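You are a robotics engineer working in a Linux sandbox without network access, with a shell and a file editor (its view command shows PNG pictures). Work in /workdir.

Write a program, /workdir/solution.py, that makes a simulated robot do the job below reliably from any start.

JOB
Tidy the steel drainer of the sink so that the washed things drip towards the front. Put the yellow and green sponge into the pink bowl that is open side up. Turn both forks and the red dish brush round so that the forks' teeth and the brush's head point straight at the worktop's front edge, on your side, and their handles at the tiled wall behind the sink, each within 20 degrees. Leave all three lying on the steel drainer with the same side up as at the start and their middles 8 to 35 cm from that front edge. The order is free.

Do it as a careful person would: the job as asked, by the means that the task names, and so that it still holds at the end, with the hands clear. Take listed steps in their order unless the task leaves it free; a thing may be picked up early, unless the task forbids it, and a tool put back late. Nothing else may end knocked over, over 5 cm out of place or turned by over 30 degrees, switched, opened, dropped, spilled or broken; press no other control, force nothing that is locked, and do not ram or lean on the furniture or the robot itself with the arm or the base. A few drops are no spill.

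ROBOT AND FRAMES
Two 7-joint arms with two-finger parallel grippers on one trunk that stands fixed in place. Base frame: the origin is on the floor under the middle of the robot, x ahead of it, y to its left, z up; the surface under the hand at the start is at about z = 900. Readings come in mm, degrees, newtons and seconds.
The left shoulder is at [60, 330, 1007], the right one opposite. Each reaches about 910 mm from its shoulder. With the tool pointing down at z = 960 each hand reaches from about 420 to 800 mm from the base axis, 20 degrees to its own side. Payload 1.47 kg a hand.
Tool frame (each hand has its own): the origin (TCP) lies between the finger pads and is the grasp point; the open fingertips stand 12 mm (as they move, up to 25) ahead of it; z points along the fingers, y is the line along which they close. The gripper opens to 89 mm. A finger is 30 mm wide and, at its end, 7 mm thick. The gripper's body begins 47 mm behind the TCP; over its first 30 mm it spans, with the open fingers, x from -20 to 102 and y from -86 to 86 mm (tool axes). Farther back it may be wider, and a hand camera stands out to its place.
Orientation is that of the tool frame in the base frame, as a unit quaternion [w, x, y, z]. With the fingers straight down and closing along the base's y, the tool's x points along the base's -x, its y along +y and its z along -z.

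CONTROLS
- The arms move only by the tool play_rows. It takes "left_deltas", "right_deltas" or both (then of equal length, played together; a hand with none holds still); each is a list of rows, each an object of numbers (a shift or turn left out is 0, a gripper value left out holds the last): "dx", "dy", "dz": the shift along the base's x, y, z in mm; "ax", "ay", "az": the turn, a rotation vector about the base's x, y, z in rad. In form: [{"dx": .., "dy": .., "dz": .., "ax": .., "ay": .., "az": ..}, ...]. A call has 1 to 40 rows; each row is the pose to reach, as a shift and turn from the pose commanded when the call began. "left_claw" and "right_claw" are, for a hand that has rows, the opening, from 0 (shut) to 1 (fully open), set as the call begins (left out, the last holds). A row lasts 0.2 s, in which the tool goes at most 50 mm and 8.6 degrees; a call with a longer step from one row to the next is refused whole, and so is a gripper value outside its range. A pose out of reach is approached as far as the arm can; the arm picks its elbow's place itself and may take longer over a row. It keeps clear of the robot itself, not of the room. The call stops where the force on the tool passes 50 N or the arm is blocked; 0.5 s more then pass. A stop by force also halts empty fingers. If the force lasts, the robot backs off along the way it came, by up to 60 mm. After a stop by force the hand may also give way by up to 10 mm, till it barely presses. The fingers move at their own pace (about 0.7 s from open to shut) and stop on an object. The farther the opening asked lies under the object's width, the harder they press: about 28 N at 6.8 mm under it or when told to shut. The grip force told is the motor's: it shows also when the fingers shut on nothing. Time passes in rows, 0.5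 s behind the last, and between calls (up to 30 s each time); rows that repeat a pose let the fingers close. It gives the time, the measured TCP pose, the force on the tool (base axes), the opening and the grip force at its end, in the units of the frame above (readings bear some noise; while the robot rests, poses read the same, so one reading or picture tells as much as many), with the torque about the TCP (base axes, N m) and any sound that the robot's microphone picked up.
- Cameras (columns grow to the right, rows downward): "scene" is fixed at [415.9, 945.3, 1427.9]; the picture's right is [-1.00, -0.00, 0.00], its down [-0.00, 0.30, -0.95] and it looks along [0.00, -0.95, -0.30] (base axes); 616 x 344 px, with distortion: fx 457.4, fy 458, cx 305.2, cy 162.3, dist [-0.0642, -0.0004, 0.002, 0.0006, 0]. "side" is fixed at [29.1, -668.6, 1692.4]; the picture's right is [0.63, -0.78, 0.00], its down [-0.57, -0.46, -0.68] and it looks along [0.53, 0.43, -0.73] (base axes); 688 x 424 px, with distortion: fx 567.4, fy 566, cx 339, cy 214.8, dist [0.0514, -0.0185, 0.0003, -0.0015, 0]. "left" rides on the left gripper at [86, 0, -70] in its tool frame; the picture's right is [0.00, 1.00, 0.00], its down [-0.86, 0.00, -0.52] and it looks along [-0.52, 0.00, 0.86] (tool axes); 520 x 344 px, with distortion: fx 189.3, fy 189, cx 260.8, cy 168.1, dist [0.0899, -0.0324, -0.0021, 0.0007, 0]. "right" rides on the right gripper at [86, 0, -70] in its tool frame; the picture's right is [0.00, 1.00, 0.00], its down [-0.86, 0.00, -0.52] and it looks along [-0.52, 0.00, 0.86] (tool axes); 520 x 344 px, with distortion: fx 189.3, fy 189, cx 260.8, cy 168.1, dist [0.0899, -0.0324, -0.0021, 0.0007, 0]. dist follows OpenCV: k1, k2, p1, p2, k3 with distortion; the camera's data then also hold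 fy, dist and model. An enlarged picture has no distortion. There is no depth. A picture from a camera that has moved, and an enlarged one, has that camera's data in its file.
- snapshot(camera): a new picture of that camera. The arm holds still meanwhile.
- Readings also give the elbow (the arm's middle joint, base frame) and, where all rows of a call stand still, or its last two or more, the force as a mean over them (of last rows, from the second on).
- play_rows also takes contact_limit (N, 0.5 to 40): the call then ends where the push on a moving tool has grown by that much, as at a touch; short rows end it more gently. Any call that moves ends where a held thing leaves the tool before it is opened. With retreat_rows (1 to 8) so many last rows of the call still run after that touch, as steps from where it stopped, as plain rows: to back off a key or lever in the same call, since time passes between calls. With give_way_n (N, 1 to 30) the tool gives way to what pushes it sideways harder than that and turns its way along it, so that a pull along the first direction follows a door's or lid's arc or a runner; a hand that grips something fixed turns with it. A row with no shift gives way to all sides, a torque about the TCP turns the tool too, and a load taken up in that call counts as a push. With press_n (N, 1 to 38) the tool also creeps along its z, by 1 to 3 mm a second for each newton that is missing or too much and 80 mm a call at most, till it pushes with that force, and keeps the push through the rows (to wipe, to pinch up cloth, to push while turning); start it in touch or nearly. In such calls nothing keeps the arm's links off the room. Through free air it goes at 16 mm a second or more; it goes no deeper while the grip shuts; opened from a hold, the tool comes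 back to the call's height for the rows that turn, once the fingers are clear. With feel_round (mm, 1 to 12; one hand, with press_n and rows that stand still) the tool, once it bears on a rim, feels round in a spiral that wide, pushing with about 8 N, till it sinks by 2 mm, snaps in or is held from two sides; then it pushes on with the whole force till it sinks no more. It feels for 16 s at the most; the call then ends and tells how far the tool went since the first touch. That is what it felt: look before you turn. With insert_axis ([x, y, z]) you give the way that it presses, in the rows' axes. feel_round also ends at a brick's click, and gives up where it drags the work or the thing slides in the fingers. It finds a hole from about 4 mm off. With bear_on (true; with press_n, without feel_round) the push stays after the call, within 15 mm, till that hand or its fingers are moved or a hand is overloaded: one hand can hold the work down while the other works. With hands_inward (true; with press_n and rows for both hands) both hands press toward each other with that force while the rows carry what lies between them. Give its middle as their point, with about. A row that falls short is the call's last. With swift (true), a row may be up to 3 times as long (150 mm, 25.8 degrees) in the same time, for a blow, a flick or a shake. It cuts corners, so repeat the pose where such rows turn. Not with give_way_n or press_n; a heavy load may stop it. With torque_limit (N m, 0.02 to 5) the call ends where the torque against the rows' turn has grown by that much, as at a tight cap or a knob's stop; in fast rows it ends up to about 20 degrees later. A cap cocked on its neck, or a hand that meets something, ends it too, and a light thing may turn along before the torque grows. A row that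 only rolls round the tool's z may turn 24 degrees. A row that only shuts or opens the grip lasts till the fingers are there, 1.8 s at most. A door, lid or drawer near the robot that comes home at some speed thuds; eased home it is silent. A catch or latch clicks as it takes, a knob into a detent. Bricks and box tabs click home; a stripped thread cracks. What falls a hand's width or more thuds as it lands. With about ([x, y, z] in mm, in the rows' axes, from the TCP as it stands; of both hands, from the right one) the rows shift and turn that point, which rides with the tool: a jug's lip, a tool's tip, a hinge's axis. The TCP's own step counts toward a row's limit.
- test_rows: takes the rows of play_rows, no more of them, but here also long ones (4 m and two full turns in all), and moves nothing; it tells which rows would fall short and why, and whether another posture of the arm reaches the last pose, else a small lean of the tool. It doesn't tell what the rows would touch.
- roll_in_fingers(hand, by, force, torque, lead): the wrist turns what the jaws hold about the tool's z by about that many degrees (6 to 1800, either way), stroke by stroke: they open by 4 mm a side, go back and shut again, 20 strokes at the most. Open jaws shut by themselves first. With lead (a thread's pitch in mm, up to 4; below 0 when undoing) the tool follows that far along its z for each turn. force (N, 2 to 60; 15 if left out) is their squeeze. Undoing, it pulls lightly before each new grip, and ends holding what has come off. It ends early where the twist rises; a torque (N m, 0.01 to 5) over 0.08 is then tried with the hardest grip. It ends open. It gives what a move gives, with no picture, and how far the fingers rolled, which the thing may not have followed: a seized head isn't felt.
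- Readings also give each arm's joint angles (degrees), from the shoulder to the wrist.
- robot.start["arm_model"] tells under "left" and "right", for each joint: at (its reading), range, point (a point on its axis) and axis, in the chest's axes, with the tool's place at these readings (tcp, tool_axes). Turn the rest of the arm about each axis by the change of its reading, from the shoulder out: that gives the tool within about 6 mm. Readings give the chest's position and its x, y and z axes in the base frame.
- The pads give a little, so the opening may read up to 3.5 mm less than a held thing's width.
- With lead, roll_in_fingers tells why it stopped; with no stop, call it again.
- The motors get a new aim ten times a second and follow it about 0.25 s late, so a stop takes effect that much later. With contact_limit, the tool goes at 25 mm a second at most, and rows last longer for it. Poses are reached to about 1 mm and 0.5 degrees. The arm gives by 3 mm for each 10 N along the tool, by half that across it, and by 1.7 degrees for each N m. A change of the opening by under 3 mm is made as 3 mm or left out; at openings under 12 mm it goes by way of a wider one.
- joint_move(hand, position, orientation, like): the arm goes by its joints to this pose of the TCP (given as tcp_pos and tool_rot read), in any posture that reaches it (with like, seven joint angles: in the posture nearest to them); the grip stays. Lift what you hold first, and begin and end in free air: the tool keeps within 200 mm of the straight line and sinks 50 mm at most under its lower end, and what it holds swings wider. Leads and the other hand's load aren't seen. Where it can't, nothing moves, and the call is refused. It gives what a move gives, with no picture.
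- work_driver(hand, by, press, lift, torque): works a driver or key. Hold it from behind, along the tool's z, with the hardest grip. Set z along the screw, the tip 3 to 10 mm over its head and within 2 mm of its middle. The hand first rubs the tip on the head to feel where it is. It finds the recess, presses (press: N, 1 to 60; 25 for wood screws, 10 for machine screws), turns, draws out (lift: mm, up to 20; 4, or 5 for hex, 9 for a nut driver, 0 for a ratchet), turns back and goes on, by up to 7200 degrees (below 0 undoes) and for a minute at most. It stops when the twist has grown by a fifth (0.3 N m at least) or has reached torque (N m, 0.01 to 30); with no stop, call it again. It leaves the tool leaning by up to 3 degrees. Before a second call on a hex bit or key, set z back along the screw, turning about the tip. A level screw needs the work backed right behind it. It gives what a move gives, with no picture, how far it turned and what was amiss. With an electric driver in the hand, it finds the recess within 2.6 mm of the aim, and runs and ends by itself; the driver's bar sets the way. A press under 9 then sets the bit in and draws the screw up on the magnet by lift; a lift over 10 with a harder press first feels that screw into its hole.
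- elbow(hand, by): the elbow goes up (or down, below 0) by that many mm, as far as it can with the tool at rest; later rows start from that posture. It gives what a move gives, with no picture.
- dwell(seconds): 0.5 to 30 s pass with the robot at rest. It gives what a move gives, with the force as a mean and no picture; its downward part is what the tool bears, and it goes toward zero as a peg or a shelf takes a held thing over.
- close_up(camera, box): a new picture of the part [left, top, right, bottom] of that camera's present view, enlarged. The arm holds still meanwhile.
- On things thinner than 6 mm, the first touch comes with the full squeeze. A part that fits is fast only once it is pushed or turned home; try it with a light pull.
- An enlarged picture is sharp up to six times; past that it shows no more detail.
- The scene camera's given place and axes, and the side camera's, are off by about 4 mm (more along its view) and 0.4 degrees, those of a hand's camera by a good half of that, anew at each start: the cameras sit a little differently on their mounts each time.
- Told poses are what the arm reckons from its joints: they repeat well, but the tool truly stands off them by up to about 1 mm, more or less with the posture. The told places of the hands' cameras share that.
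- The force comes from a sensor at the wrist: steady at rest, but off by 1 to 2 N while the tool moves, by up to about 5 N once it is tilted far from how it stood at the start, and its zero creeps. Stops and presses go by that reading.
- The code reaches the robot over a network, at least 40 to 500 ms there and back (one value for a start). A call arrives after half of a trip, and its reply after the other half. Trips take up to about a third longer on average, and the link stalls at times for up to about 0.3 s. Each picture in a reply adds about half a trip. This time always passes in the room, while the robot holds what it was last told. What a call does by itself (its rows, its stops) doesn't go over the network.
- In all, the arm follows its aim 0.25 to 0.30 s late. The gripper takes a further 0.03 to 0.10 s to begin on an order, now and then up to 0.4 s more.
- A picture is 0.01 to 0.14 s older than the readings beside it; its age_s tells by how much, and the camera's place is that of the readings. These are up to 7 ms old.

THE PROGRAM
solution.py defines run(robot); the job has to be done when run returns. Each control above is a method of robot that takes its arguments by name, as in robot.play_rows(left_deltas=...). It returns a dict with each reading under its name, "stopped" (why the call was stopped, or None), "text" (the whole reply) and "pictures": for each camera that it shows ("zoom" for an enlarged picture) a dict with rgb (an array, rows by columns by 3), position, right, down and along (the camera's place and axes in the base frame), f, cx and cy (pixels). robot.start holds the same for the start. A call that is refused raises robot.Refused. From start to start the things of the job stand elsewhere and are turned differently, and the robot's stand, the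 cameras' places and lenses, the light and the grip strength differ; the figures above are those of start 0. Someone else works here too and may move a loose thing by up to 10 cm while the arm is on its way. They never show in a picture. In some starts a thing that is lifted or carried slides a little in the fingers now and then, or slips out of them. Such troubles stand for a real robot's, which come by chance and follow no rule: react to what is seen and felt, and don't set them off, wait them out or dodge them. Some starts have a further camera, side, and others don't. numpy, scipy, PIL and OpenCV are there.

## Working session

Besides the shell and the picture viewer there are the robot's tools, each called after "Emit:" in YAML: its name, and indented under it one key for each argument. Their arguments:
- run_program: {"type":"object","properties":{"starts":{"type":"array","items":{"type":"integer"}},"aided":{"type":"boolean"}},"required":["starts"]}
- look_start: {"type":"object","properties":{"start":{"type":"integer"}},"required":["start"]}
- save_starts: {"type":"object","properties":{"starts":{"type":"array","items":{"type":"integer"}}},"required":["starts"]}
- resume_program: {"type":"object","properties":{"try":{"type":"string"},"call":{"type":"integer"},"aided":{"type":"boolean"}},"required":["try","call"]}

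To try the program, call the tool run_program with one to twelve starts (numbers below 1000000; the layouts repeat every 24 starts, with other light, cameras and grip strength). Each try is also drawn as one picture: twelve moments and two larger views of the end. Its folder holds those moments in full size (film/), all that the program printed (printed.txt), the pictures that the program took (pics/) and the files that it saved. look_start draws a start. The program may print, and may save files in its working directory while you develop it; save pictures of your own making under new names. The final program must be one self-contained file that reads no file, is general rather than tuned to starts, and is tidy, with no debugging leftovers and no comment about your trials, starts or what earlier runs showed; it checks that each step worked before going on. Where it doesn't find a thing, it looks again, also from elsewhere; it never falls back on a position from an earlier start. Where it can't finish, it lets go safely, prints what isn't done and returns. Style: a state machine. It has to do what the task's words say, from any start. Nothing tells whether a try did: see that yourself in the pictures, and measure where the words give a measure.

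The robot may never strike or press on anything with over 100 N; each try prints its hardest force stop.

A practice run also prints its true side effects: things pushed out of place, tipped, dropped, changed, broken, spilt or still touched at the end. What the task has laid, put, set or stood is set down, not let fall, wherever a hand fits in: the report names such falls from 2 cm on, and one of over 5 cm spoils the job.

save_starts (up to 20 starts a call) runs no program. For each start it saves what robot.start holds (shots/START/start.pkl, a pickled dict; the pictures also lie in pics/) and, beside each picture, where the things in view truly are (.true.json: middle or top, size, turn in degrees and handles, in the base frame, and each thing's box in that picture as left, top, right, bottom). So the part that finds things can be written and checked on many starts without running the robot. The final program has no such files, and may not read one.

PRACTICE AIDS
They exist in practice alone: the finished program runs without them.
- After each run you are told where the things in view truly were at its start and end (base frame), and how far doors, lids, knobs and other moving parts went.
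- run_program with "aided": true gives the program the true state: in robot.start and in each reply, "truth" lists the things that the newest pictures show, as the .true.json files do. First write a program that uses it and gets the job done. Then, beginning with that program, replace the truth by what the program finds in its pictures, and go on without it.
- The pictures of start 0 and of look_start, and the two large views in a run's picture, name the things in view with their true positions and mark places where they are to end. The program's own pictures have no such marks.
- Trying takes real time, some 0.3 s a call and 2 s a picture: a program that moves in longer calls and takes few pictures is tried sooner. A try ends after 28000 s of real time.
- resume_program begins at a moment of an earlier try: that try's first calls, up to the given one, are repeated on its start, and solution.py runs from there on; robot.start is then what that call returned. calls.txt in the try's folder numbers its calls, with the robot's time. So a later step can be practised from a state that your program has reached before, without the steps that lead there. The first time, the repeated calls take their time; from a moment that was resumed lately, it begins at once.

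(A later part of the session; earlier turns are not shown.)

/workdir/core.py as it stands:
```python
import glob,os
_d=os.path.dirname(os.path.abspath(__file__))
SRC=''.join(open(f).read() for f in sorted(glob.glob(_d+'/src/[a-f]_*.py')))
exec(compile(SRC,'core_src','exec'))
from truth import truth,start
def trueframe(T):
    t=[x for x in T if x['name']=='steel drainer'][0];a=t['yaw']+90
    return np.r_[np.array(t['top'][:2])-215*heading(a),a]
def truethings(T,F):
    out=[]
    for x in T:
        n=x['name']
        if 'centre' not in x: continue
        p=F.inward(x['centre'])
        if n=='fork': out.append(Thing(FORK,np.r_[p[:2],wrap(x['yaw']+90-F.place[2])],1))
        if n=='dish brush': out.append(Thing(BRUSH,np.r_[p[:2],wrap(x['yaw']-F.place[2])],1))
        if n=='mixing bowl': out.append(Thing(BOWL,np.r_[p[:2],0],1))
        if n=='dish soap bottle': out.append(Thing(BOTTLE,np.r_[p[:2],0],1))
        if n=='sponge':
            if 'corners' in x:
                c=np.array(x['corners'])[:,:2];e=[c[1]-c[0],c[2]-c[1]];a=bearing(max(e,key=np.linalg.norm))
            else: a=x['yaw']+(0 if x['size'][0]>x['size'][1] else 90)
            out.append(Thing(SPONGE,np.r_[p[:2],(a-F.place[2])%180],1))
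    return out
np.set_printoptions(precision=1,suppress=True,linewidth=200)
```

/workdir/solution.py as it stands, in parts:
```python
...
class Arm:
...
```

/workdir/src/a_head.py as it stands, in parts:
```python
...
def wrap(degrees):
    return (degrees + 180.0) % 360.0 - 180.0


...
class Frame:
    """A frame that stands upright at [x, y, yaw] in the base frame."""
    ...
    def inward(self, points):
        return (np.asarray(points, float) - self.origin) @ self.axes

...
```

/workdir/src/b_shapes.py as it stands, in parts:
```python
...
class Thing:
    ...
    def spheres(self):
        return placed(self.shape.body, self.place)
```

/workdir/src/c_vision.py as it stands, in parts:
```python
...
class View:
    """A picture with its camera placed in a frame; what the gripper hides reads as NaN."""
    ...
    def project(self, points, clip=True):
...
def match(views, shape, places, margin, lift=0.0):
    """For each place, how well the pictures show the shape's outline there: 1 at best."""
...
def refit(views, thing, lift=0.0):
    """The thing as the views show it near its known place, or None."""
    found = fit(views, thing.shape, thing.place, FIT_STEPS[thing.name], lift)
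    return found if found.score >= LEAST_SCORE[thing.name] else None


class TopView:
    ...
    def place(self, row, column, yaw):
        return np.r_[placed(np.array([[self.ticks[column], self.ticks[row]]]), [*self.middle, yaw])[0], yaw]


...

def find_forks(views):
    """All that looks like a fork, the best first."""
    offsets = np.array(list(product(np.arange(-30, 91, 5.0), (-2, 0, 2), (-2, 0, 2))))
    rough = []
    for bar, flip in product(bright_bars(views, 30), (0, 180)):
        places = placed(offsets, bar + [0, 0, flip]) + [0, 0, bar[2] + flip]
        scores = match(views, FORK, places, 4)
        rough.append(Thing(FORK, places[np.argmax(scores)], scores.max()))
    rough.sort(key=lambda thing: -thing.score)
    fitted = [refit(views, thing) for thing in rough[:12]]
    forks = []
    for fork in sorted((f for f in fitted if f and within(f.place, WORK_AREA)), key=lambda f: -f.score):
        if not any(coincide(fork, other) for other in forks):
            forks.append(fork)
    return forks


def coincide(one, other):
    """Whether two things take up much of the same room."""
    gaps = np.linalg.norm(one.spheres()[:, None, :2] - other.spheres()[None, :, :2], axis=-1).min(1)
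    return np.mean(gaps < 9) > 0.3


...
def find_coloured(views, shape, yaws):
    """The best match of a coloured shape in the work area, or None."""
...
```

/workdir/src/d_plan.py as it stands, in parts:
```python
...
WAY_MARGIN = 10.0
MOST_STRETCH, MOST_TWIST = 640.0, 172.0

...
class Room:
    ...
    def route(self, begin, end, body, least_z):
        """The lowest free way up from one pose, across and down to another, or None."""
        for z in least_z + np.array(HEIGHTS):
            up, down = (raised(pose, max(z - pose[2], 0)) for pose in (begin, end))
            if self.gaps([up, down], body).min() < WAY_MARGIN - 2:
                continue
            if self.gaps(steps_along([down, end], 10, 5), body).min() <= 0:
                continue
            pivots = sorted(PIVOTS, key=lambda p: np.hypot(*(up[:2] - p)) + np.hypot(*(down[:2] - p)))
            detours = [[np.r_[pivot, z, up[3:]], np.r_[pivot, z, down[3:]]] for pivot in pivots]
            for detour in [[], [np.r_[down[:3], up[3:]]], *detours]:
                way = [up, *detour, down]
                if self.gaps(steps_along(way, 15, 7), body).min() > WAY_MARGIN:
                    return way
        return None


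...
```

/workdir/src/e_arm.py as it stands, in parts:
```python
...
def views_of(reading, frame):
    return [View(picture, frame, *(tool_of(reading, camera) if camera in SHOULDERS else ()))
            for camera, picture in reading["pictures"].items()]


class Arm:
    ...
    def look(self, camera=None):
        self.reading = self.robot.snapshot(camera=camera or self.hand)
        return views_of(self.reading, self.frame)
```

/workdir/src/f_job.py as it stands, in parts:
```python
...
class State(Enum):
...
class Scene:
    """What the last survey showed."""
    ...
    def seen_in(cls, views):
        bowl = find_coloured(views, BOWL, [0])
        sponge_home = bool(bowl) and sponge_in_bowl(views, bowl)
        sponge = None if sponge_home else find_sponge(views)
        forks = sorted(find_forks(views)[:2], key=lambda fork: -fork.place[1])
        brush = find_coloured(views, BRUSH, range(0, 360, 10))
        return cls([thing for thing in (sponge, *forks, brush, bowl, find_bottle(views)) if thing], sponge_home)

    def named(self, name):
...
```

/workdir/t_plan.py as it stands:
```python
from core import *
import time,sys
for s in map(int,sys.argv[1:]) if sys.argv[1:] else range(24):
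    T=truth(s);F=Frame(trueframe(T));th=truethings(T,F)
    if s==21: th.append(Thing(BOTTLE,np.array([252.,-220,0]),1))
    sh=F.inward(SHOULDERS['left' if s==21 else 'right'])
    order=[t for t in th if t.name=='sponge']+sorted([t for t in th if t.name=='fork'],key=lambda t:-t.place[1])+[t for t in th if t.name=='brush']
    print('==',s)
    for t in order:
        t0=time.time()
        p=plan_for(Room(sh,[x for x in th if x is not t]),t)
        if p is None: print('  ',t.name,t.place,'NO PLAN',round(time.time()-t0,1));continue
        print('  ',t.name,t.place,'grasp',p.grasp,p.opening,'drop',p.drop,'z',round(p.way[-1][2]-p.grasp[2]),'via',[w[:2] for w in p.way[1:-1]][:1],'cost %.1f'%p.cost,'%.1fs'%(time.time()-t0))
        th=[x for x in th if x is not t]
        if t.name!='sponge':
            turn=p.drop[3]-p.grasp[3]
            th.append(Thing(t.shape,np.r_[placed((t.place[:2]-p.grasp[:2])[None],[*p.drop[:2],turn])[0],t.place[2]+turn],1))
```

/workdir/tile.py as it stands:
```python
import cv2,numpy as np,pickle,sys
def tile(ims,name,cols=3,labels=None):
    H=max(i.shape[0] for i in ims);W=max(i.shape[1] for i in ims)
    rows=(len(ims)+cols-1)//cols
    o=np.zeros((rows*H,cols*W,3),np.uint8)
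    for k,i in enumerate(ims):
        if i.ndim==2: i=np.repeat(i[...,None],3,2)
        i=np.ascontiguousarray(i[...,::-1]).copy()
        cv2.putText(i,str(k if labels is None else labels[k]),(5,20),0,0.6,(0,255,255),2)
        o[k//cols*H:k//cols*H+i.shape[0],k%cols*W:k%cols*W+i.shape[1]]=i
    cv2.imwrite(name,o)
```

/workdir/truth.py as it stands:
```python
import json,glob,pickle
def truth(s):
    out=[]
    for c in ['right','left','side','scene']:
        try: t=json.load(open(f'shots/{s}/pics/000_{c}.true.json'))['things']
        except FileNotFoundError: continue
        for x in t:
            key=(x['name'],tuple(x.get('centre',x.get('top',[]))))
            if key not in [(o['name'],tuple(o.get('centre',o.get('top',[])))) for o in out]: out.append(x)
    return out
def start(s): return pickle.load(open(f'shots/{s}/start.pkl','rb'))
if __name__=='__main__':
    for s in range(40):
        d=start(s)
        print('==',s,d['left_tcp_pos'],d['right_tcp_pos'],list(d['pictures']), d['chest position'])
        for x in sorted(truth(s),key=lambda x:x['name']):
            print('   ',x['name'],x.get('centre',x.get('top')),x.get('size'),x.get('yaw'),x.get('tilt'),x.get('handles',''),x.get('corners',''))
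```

```bash
cd /workdir && python3 - <<'EOF'
p='/workdir/src/d_plan.py';s=open(p).read()
s=s.replace("""            detours = [[np.r_[pivot, z, up[3:]], np.r_[pivot, z, down[3:]]] for pivot in pivots]
""","""            turn = down[3:] - up[3:]
            detours = [[np.r_[pivot, z, up[3:] + share * turn], np.r_[pivot, z, down[3:] - share * turn]]
                       for pivot in pivots for share in (0, 0.15)]
""")
s=s.replace("MOST_STRETCH, MOST_TWIST = 640.0, 172.0","MOST_STRETCH, MOST_TWIST = 640.0, 178.0")
open(p,'w').write(s)
EOF
python3 t_plan.py | grep -E "brush|NO"
```

```text
   brush [ 109. -110.    0.] grasp [  99.  -110.   933.3    0.     0. ] 54 drop [ 185.   -75.   933.3 -180.     0. ] z 22 via [array([200., -20.])] cost 1.6 0.2s
   brush [ 122. -119.  -14.] grasp [  97.7 -113.   933.3  -14.     0. ] 54 drop [ 225.   -65.   933.3 -180.     0. ] z 22 via [array([200., -20.])] cost 2.0 0.2s
   brush [ 166. -110.    0.] grasp [ 156.  -110.   933.3    0.     0. ] 54 drop [ 210.   -85.   933.3 -180.     0. ] z 22 via [array([200., -20.])] cost 1.6 0.2s
   brush [ 167. -148.   -7.] grasp [ 157.1 -146.8  933.3   -7.     0. ] 54 drop [ 210.   -85.   933.3 -180.     0. ] z 22 via [] cost 1.5 0.2s
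   brush [ 115. -110.    0.] grasp [ 105.  -110.   933.3    0.     0. ] 54 drop [ 210.   -65.   933.3 -180.     0. ] z 22 via [array([200., -20.])] cost 1.4 0.2s
   brush [ 195. -178.    0.] grasp [ 185.  -178.   933.3    0.     0. ] 54 drop [ 210.   -85.   933.3 -180.     0. ] z 22 via [array([210., -85.])] cost 1.5 0.2s
   brush [ 137. -110.    0.] grasp [ 127.  -110.   933.3    0.     0. ] 54 drop [ 185.   -75.   933.3 -180.     0. ] z 22 via [array([200., -20.])] cost 1.6 0.2s
   brush [ 195. -133.    0.] grasp [ 185.  -133.   933.3    0.     0. ] 54 drop [ 210.   -85.   933.3 -180.     0. ] z 22 via [array([210., -85.])] cost 1.5 0.2s
   brush [ 195. -158.    0.] grasp [ 185.  -158.   933.3    0.     0. ] 54 drop [ 210.   -85.   933.3 -180.     0. ] z 22 via [array([210., -85.])] cost 1.5 0.2s
   brush [ 118. -111.   15.] grasp [ 108.3 -113.6  933.3   15.     0. ] 54 drop [ 210.   -65.   933.3 -180.     0. ] z 22 via [array([200., -20.])] cost 1.5 0.2s
   brush [ 195. -131.    0.] grasp [ 185.  -131.   933.3    0.     0. ] 54 drop [ 210.   -85.   933.3 -180.     0. ] z 22 via [array([210., -85.])] cost 1.5 0.2s
   brush [ 195. -149.    0.] grasp [ 185.  -149.   933.3    0.     0. ] 54 drop [ 210.   -85.   933.3 -180.     0. ] z 22 via [array([210., -85.])] cost 1.5 0.2s
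   brush [ 103. -178.   48.] grasp [  96.3 -185.4  933.3   48.     0. ] 54 drop [ 210.   -65.   933.3 -180.     0. ] z 22 via [array([200., -20.])] cost 1.6 0.2s
   brush [ 106. -110.    0.] grasp [  96.  -110.   933.3    0.     0. ] 54 drop [ 210.   -65.   933.3 -180.     0. ] z 22 via [array([200., -20.])] cost 1.4 0.2s
   brush [ 159. -110.    0.] grasp [ 149.  -110.   933.3    0.     0. ] 54 drop [ 185.   -65.   933.3 -180.     0. ] z 22 via [array([200., -20.])] cost 1.6 0.2s
   brush [ 113. -110.    0.] grasp [ 103.  -110.   933.3    0.     0. ] 54 drop [ 185.   -85.   933.3 -180.     0. ] z 22 via [array([200., -20.])] cost 1.8 0.2s
   brush [ 130. -110.    0.] grasp [ 120.  -110.   933.3    0.     0. ] 54 drop [ 185.   -75.   933.3 -180.     0. ] z 22 via [array([200., -20.])] cost 1.6 0.2s
   brush [ 195. -178.    0.] grasp [ 185.  -178.   933.3    0.     0. ] 54 drop [ 210.   -85.   933.3 -180.     0. ] z 22 via [array([210., -85.])] cost 1.5 0.2s
   brush [ 156. -110.    0.] grasp [ 146.  -110.   933.3    0.     0. ] 54 drop [ 185.   -75.   933.3 -180.     0. ] z 22 via [array([200., -20.])] cost 1.6 0.2s
   brush [ 195. -162.    0.] grasp [ 185.  -162.   933.3    0.     0. ] 54 drop [ 210.   -75.   933.3 -180.     0. ] z 22 via [array([210., -75.])] cost 1.4 0.2s
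   brush [ 226. -113.  -11.] grasp [ 216.2 -111.1  933.3  -11.     0. ] 54 drop [ 210.   -65.   933.3 -180.     0. ] z 22 via [array([200., -20.])] cost 1.5 0.1s
   brush [ 142.9 -110.3    0. ] grasp [ 102.9 -110.3  933.3    0.     0. ] 54 drop [ 240.   -45.   933.3 -180.     0. ] z 22 via [array([160.,   0.])] cost 2.3 0.2s
   brush [ 173. -110.    0.] grasp [ 163.  -110.   933.3    0.     0. ] 54 drop [ 210.   -85.   933.3 -180.     0. ] z 22 via [array([200., -20.])] cost 1.5 0.2s
   brush [ 172. -110.    0.] grasp [ 162.  -110.   933.3    0.     0. ] 54 drop [ 210.   -85.   933.3 -180.     0. ] z 22 via [array([200., -20.])] cost 1.5 0.2s
```

```bash
cd /workdir && df -h . | tail -1 && ls runs/005_start0 runs/005_start0/pics | head -30 && cat > src/z_dev.py <<'EOF'


# ================================================================== development only
import pickle as _pickle, time as _time
np.set_printoptions(precision=1, suppress=True, linewidth=200)


class _Spy:
    def __init__(self, robot):
        self._robot, self.start, self.Refused = robot, robot.start, robot.Refused
        self.log, self.state, self.truth, self.job, self.calls = [], "START", robot.start.get("truth"), None, 0

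    def __getattr__(self, name):
        def call(**args):
            reply = getattr(self._robot, name)(**args)
            self.calls += 1
            if reply.get("pictures"):
                self.truth = reply.get("truth")
                kept = {k: v for k, v in reply.items() if k != "pictures"}
                kept["pictures"] = {c: {**p, "rgb": cv2.imencode(".png", np.ascontiguousarray(p["rgb"]))[1]} for c, p in reply["pictures"].items()}
                self.log.append((self.state, self.job.arm.frame.place if self.job.arm else None, kept))
            if name == "play_rows":
                hand = "left" if "left_deltas" in args else "right"
                arm = Arm(self._robot, hand)
                arm.reading = reply
                if self.job.arm and self.job.arm.hand == hand:
                    arm.frame = self.job.arm.frame
                print(f"   {self.calls:3d} t{reply['time_s']:.0f} {hand[0]} {arm.pose} o{reply[hand + '_opening']} g{reply[hand + '_finger_force']} F{reply[hand + '_wrist_force']}"
                      f" q7 {reply[hand + '_joint angles'][6]} ez {reply[hand + '_elbow'][2]:.0f}", ("STOP " + reply["stopped"][:110]) if reply["stopped"] else "",
                      [l for l in reply["text"].split("\n") if "sound" in l.lower()] or "")
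            return reply
        return call


def _true(spy):
    out = []
    frame = spy.job.arm.frame
    for x in spy.truth or []:
        if x["name"] in ("fork", "dish brush", "sponge", "mixing bowl", "dish soap bottle"):
            p = frame.inward(x["centre"])
            yaw = wrap(x.get("yaw", np.nan) + (90 if x["name"] == "fork" else 0) - frame.place[2])
            out.append("%s(%.0f,%.0f,%.0f|%.0f|%s)" % (x["name"].split()[-1], *p, yaw, x.get("tilt")))
    return " ".join(sorted(out))


def run(robot):
    spy = _Spy(robot)
    job = spy.job = Job(spy)

    def traced(state, step):
        def go():
            spy.state = state.name
            t0 = _time.process_time()
            result = step()
            if state is State.SURVEY:
                print("SCENE", job.arm.frame.place, "home" if job.scene.sponge_home else "", " ".join("%s(%.0f,%.0f|%.0f)%.2f" % (t.name, *t.place, t.score) for t in job.scene.things), "cpu %.1f" % (_time.process_time() - t0))
            if state in (State.CHOOSE, State.APPROACH) and job.plan:
                p = job.plan
                print(state.name, p.thing.name, p.thing.place, "%.2f" % p.thing.score, "grasp", p.grasp, p.opening, "drop", p.drop, "z", round(p.way[-1][2]))
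            if state in (State.SURVEY, State.APPROACH) and spy.truth:
                print("TRUE ", _true(spy))
            return result
        return go
    job.steps = {state: traced(state, step) for state, step in job.steps.items()}
    try:
        job.run()
    finally:
        _pickle.dump(spy.log, open("log.pkl", "wb"))
EOF
cat > build.sh <<'EOF'
#!/bin/bash
cd /workdir
if [ "$1" = final ]; then cat src/[a-f]_*.py > solution.py; else cat src/[a-f]_*.py src/z_dev.py > solution.py; fi
python3 -m py_compile solution.py && wc -l solution.py
EOF
chmod +x build.sh && ./build.sh
cat > t_005.py <<'EOF'
from core import *
import pickle,time
P=pickle.load(open('runs/005_start0/pics.pkl','rb'))
F=Frame([285,-270,0])
V=[View(P[i],F,88.8,P[i]['tcp'],P[i]['rot']) for i in (2,5,6)]
t0=time.time();sc=Scene.seen_in(V);print(time.time()-t0,sc.sponge_home)
for t in sc.things: print(t.name,t.place,round(t.score,2))
for t in truethings(truth(0),F): print('T',t.name,t.place)
print([(t.place,round(t.score,2)) for t in find_forks(V)])
EOF
python3 t_005.py
```

```text
/dev/vda        252G  1.7G   80G   2% /
runs/005_start0:
calls.txt
film
film.png
pics
pics.pkl
printed.txt
solution.py

runs/005_start0/pics:
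000_left.json
000_left.png
000_right.json
000_right.png
000_scene.json
000_scene.png
000_side.json
000_side.png
002_zoom.json
002_zoom.png
003_zoom.json
003_zoom.png
007_right.json
007_right.png
008_zoom.json
008_zoom.png
012_right.json
012_right.png
014_right.json
014_right.png
1096 solution.py
0.7996501922607422 False
sponge [ 52.1  52.4 104.2] 0.91
fork [131.7 -28.5  -0.2] 1.0
fork [ 112.7 -116.4   -8.7] 0.71
brush [ 109.4 -107.6   -0.7] 0.98
bowl [431.1 -63.1   0. ] 0.98
bottle [ 216.5 -233.1    0. ] 0.96
T sponge [ 50.   53.  104.8]
T bowl [430. -65.   0.]
T fork [140. 135.   0.]
T fork [130. -30.   0.]
T brush [ 109. -110.    0.]
T bottle [ 219. -220.    0.]
[(array([131.7, -28.5,  -0.2]), 1.0), (array([ 112.7, -116.4,   -8.7]), 0.71)]
```

```bash
cd /workdir && cat >> t_005.py <<'EOF'
from tile import tile
def topimg(v,z=905,ur=(-30,450),vr=(-250,250),res=1.0):
    V_,U_=np.meshgrid(np.arange(vr[1],vr[0],-res),np.arange(ur[1],ur[0],-res))
    return (cv2.remap(v.rgb*(1-0.6*v.hidden[...,None]).astype(np.float32),*v.project(np.stack([U_,V_,np.full_like(U_,z)],-1)),cv2.INTER_LINEAR)*255).astype(np.uint8)
tile([topimg(v) for v in V],'view/a.png',3)
print(match(V,FORK,[[140,135,0]],2.5),[match([v],FORK,[[140,135,0]],2.5) for v in V])
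EOF
python3 t_005.py | tail -1
```

```text
[0.5] [array([0.]), array([0.]), array([0.6])]
```

View /workdir/view/a.png

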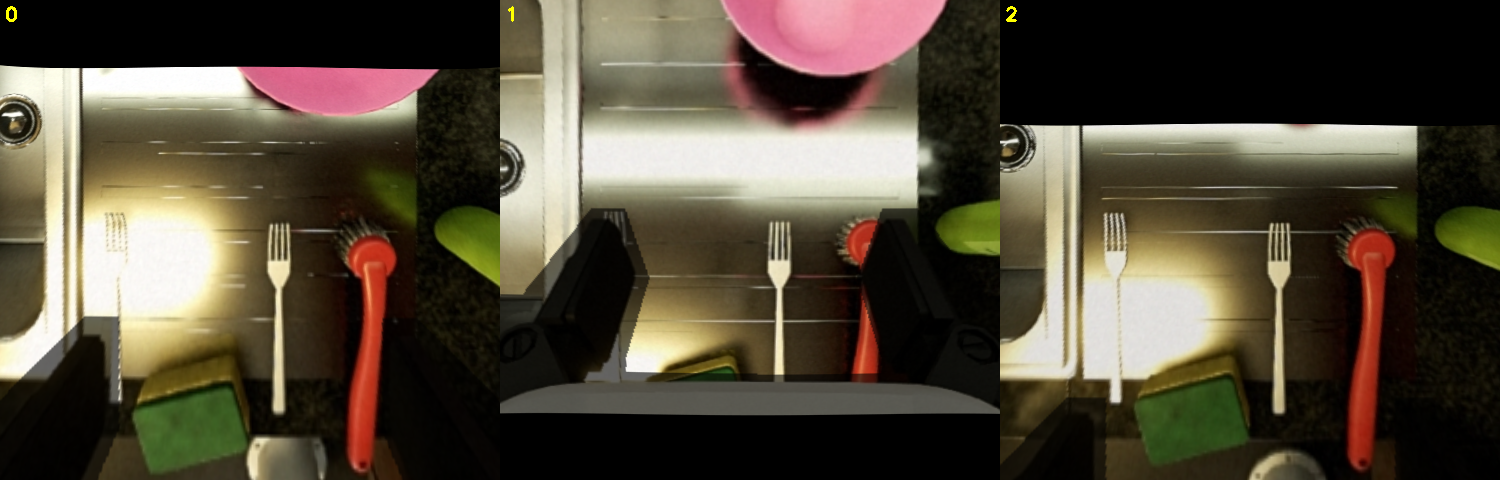

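```bash
cd /workdir && python3 - <<'EOF'
p='/workdir/src/c_vision.py';s=open(p).read()
s=s.replace('''def find_forks(views):
    """All that looks like a fork, the best first."""''','''def find_forks(views, others):
    """All that looks like a fork and is not one of the other things, the best first."""''')
s=s.replace('''    rough.sort(key=lambda thing: -thing.score)
    fitted = [refit(views, thing) for thing in rough[:12]]''','''    rough.sort(key=lambda thing: -thing.score)
    rough = [fork for fork in rough if not any(coincide(fork, other) for other in others)]
    fitted = [refit(views, thing) for thing in rough[:12]]''')
s=s.replace('''    gaps = np.linalg.norm(one.spheres()[:, None, :2] - other.spheres()[None, :, :2], axis=-1).min(1)
    return np.mean(gaps < 9) > 0.3''','''    spheres = other.spheres()
    gaps = (cdist(one.spheres()[:, :2], spheres[:, :2]) - spheres[:, 3]).min(1)
    return np.mean(gaps < 3) > 0.3''')
open(p,'w').write(s)
p='/workdir/src/f_job.py';s=open(p).read()
s=s.replace('''        forks = sorted(find_forks(views)[:2], key=lambda fork: -fork.place[1])
        brush = find_coloured(views, BRUSH, range(0, 360, 10))
''','''        brush = find_coloured(views, BRUSH, range(0, 360, 10))
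        forks = sorted(find_forks(views, [brush] if brush else [])[:2], key=lambda fork: -fork.place[1])
''')
open(p,'w').write(s)
EOF
./build.sh
```

```text
1098 solution.py
```

Emit:
run_program:
  starts: [0]
  aided: true

```text
start 0: the program crashed; ended at 10 s after 4 calls; force stops 0; side effects: none; picture: runs/006_start0/film.png
truly, at the start (base frame, mm): sponge middle [335.0, -217.0, 918.0]; mixing bowl middle [715.0, -335.0, 941.0], turned -163.0 degrees; fork middle [425.0, -135.0, 906.0], turned -90.0 degrees; steel drainer top [500.0, -270.0, 902.0], turned -90.0 degrees; fork middle [415.0, -300.0, 906.0], turned -90.0 degrees; dish brush middle [394.0, -380.0, 921.0], turned 0.0 degrees; dish soap bottle middle [504.0, -490.0, 1000.0], turned -90.0 degrees
truly, at the end (base frame, mm): sponge middle [335.0, -217.0, 918.0]; mixing bowl middle [715.0, -335.0, 941.0], turned -163.0 degrees; fork middle [425.0, -135.0, 906.0], turned -90.0 degrees; steel drainer top [500.0, -270.0, 902.0], turned -90.0 degrees; fork middle [415.0, -300.0, 906.0], turned -90.0 degrees; dish brush middle [394.0, -380.0, 921.0], turned 0.0 degrees; dish soap bottle middle [504.0, -490.0, 1000.0], turned -90.0 degrees; filter tap lever middle [849.0, -156.0, 985.0], turned to -0.0 degrees (shut 0.0, open 60.0); kitchen sink tap spout middle [732.0, 392.0, 1174.0], turned to 0.0 degrees (shut 0.0, open 60.0)
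truly, parts that move: kitchen sink tap spout turns from 0 (shut) to 60 (open) degrees: 0 at the start, 0 to 0 on the way, 0 at the end; filter tap lever turns from 0 (shut) to 60 (open) degrees: -0 at the start, -0 to -0 on the way, -0 at the end
     1 t4 l [ 329.   330.9 1230.1 -108.     0.2] o88.8 g0.0 F[-0.3, -0.5, -0.3] q7 -99.7 ez 1284  
     2 t7 r [ 157.1  -88.6 1157.7  -85.7    7.9] o88.8 g0.0 F[0.0, -0.2, 0.0] q7 73.2 ez 1294  
     3 t10 r [ 214.6  -30.1 1140.7   -0.1   15.2] o88.8 g0.1 F[0.2, 0.7, 0.3] q7 -3.3 ez 1298  
Traceback (most recent call last):
  File "solution.py", line 1096, in run
    job.run()
    ~~~~~~~^^
  File "solution.py", line 864, in run
    state = self.steps[state]()
  File "solution.py", line 1084, in go
    result = step()
  File "solution.py", line 910, in survey
    views += self.arm.look()
             ~~~~~~~~~~~~~^^
  File "solution.py", line 786, in look
    return views_of(self.reading, self.frame)
  File "solution.py", line 721, in views_of
    return [View(picture, frame, *(tool_of(reading, camera) if camera in SHOULDERS else ()))
                                   ~~~~~~~^^^^^^^^^^^^^^^^^
  File "solution.py", line 715, in tool_of
    w, *xyz = reading[f"{hand}_tool_rot"]
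              ~~~~~~~^^^^^^^^^^^^^^^^^^^^
KeyError: 'right_tool_rot'
```

```bash
cd /workdir && python3 - <<'EOF'
p='/workdir/src/e_arm.py';s=open(p).read()
s=s.replace('''        self.reading = self.robot.snapshot(camera=camera or self.hand)
        return views_of(self.reading, self.frame)''','''        return views_of({**self.reading, **self.robot.snapshot(camera=camera or self.hand)}, self.frame)''')
open(p,'w').write(s)
p='/workdir/src/z_dev.py';s=open(p).read()
s=s.replace('''kept = {k: v for k, v in reply.items() if k != "pictures"}''','''kept = {k: v for k, v in {**self.last, **reply}.items() if k != "pictures"}''')
s=s.replace('''            if name == "play_rows":
''','''            if name == "play_rows":
                self.last = reply
''')
s=s.replace('''        self.log, self.state,''','''        self.last = robot.start
        self.log, self.state,''')
open(p,'w').write(s)
EOF
./build.sh
```

```text
1099 solution.py
```

Emit:
run_program:
  starts: [0]
  aided: true

```text
start 0: the program ran to its end; ended at 217 s after 130 calls; force stops 0; side effects: none; picture: runs/007_start0/film.png
truly, at the start (base frame, mm): sponge middle [335.0, -217.0, 918.0]; mixing bowl middle [715.0, -335.0, 941.0], turned -163.0 degrees; fork middle [425.0, -135.0, 906.0], turned -90.0 degrees; steel drainer top [500.0, -270.0, 902.0], turned -90.0 degrees; fork middle [415.0, -300.0, 906.0], turned -90.0 degrees; dish brush middle [394.0, -380.0, 921.0], turned 0.0 degrees; dish soap bottle middle [504.0, -490.0, 1000.0], turned -90.0 degrees
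truly, at the end (base frame, mm): sponge middle [727.0, -334.0, 938.0]; mixing bowl middle [715.0, -335.0, 941.0], turned -163.0 degrees; fork middle [490.0, -163.0, 906.0], turned 90.0 degrees; steel drainer top [500.0, -270.0, 902.0], turned -90.0 degrees; fork middle [490.0, -234.0, 906.0], turned 89.0 degrees; dish brush middle [466.0, -354.0, 922.0], turned 180.0 degrees; dish soap bottle middle [504.0, -490.0, 1000.0], turned -90.0 degrees; filter tap lever middle [849.0, -156.0, 985.0], turned to -0.0 degrees (shut 0.0, open 60.0); plug middle [804.0, -20.0, 918.0], turned -90.0 degrees; kitchen sink tap spout middle [732.0, 392.0, 1174.0], turned to 0.0 degrees (shut 0.0, open 60.0)
truly, parts that move: kitchen sink tap spout turns from 0 (shut) to 60 (open) degrees: 0 at the start, 0 to 0 on the way, 0 at the end; filter tap lever turns from 0 (shut) to 60 (open) degrees: -0 at the start, -0 to -0 on the way, -0 at the end; worktop lamp switch turns from -7 (shut) to 7 (open) degrees: 7 at the start, 7 to 7 on the way, 7 at the end; pan cupboard door turns from 0 (shut) to 100 (open) degrees: 0 at the start, 0 to 0 on the way, 0 at the end
10.3  973.4   -0.1    0. ] o53.6 g0.1 F[0.0, 0.1, 0.1] q7 -29.0 ez 1267  
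   105 t178 r [  95.  -110.3  933.4   -0.1    0. ] o53.6 g0.1 F[0.2, -0.2, 0.1] q7 -28.7 ez 1272  
   106 t180 r [  94.9 -110.4  933.6   -0.1    0. ] o21.6 g27.8 F[0.2, -0.1, 0.3] q7 -28.7 ez 1272  
   107 t181 r [  93.9 -111.2  954.9   -0.1   -0. ] o21.6 g28.0 F[0.2, 0.0, -1.1] q7 -29.7 ez 1268  
   108 t184 r [200.3 -19.8 955.9 -26.7   0.1] o21.6 g28.3 F[0.0, -0.1, -0.8] q7 15.8 ez 1289  
   109 t186 r [200.2 -20.  955.  -89.9  -0.3] o21.6 g27.3 F[0.0, 0.0, -0.6] q7 67.9 ez 1258  
   110 t190 r [ 200.1  -19.7  955.  -152.9    0.3] o21.6 g27.7 F[0.1, -0.4, -0.9] q7 122.1 ez 1214  
   111 t191 r [ 185.5  -85.4  955.8 -180.2   -0.2] o21.6 g28.3 F[0.0, -0.1, -0.6] q7 138.2 ez 1201  
   112 t194 r [ 185.   -85.2  935.2 -180.1   -0.2] o21.6 g27.8 F[0.2, -0.3, 0.3] q7 137.6 ez 1199 STOP stopped in row 8 (right hand): the force on the tool changed by as much as was asked; the commanded pose now l 
   113 t195 r [ 185.1  -85.1  935.2 -180.     0.3] o48.4 g0.1 F[0.2, -0.3, 0.1] q7 137.8 ez 1199  
   114 t196 r [ 185.1  -85.3  955.7 -180.1   -0.3] o48.4 g0.0 F[0.1, -0.3, -0.1] q7 138.3 ez 1203  
   115 t197 r [ 184.7  -85.9 1030.2 -180.2   -0.7] o48.4 g0.0 F[0.4, -0.3, -0.1] q7 140.4 ez 1216  
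   116 t201 r [ 200.8  -56.4 1087.9  -86.2    7.9] o48.4 g0.0 F[-0.2, -0.7, -0.1] q7 69.1 ez 1273  
   117 t204 r [ 214.7  -29.7 1138.7    0.3   14.9] o48.4 g0.0 F[0.1, 0.4, -0.5] q7 -10.9 ez 1290  
   118 t204 r [ 216.   -30.  1141.3   -0.3   14.9] o48.4 g0.1 F[0.6, 0.5, -0.2] q7 -10.2 ez 1290  
   119 t206 r [ 216.   -30.  1141.2   -0.3   14.9] o88.3 g0.0 F[0.5, 0.5, -0.2] q7 -10.2 ez 1290  
   121 t208 r [ 214.5  100.2 1139.5   -0.2   14.8] o88.3 g0.1 F[0.7, 0.1, -0.3] q7 5.3 ez 1285  
   123 t210 r [ 199.8   -0.7 1140.1    0.2   42.1] o88.3 g0.0 F[1.0, 2.0, -0.2] q7 -17.4 ez 1240  
   125 t213 r [ 149.4 -149.9 1140.3   -0.1   20. ] o88.3 g0.1 F[0.5, 0.9, -0.2] q7 -28.2 ez 1278  
   127 t215 r [ 130.5   30.7 1139.8    0.     5.2] o88.3 g0.2 F[0.1, 0.2, -0.3] q7 -4.0 ez 1278  
   129 t217 r [ 280.8   41.  1140.2    0.2   15.1] o88.3 g0.1 F[0.5, 0.6, -0.2] q7 9.8 ez 1302  
SCENE [ 289.7 -268.5   -0.1] home fork(203,106|-180)0.79 fork(202,36|180)0.90 brush(179,-82|180)0.95 bowl(427,-64|0)0.99 bottle(215,-224|0)1.00 cpu 3.0
TRUE  bottle(215,-221,1000|-90|0) bowl(425,-65,941|-163|0) brush(177,-85,922|-180|0) fork(200,106,906|-180|0) fork(200,35,906|179|0) sponge(437,-64,938|nan|None)
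The drainer is tidy.
```

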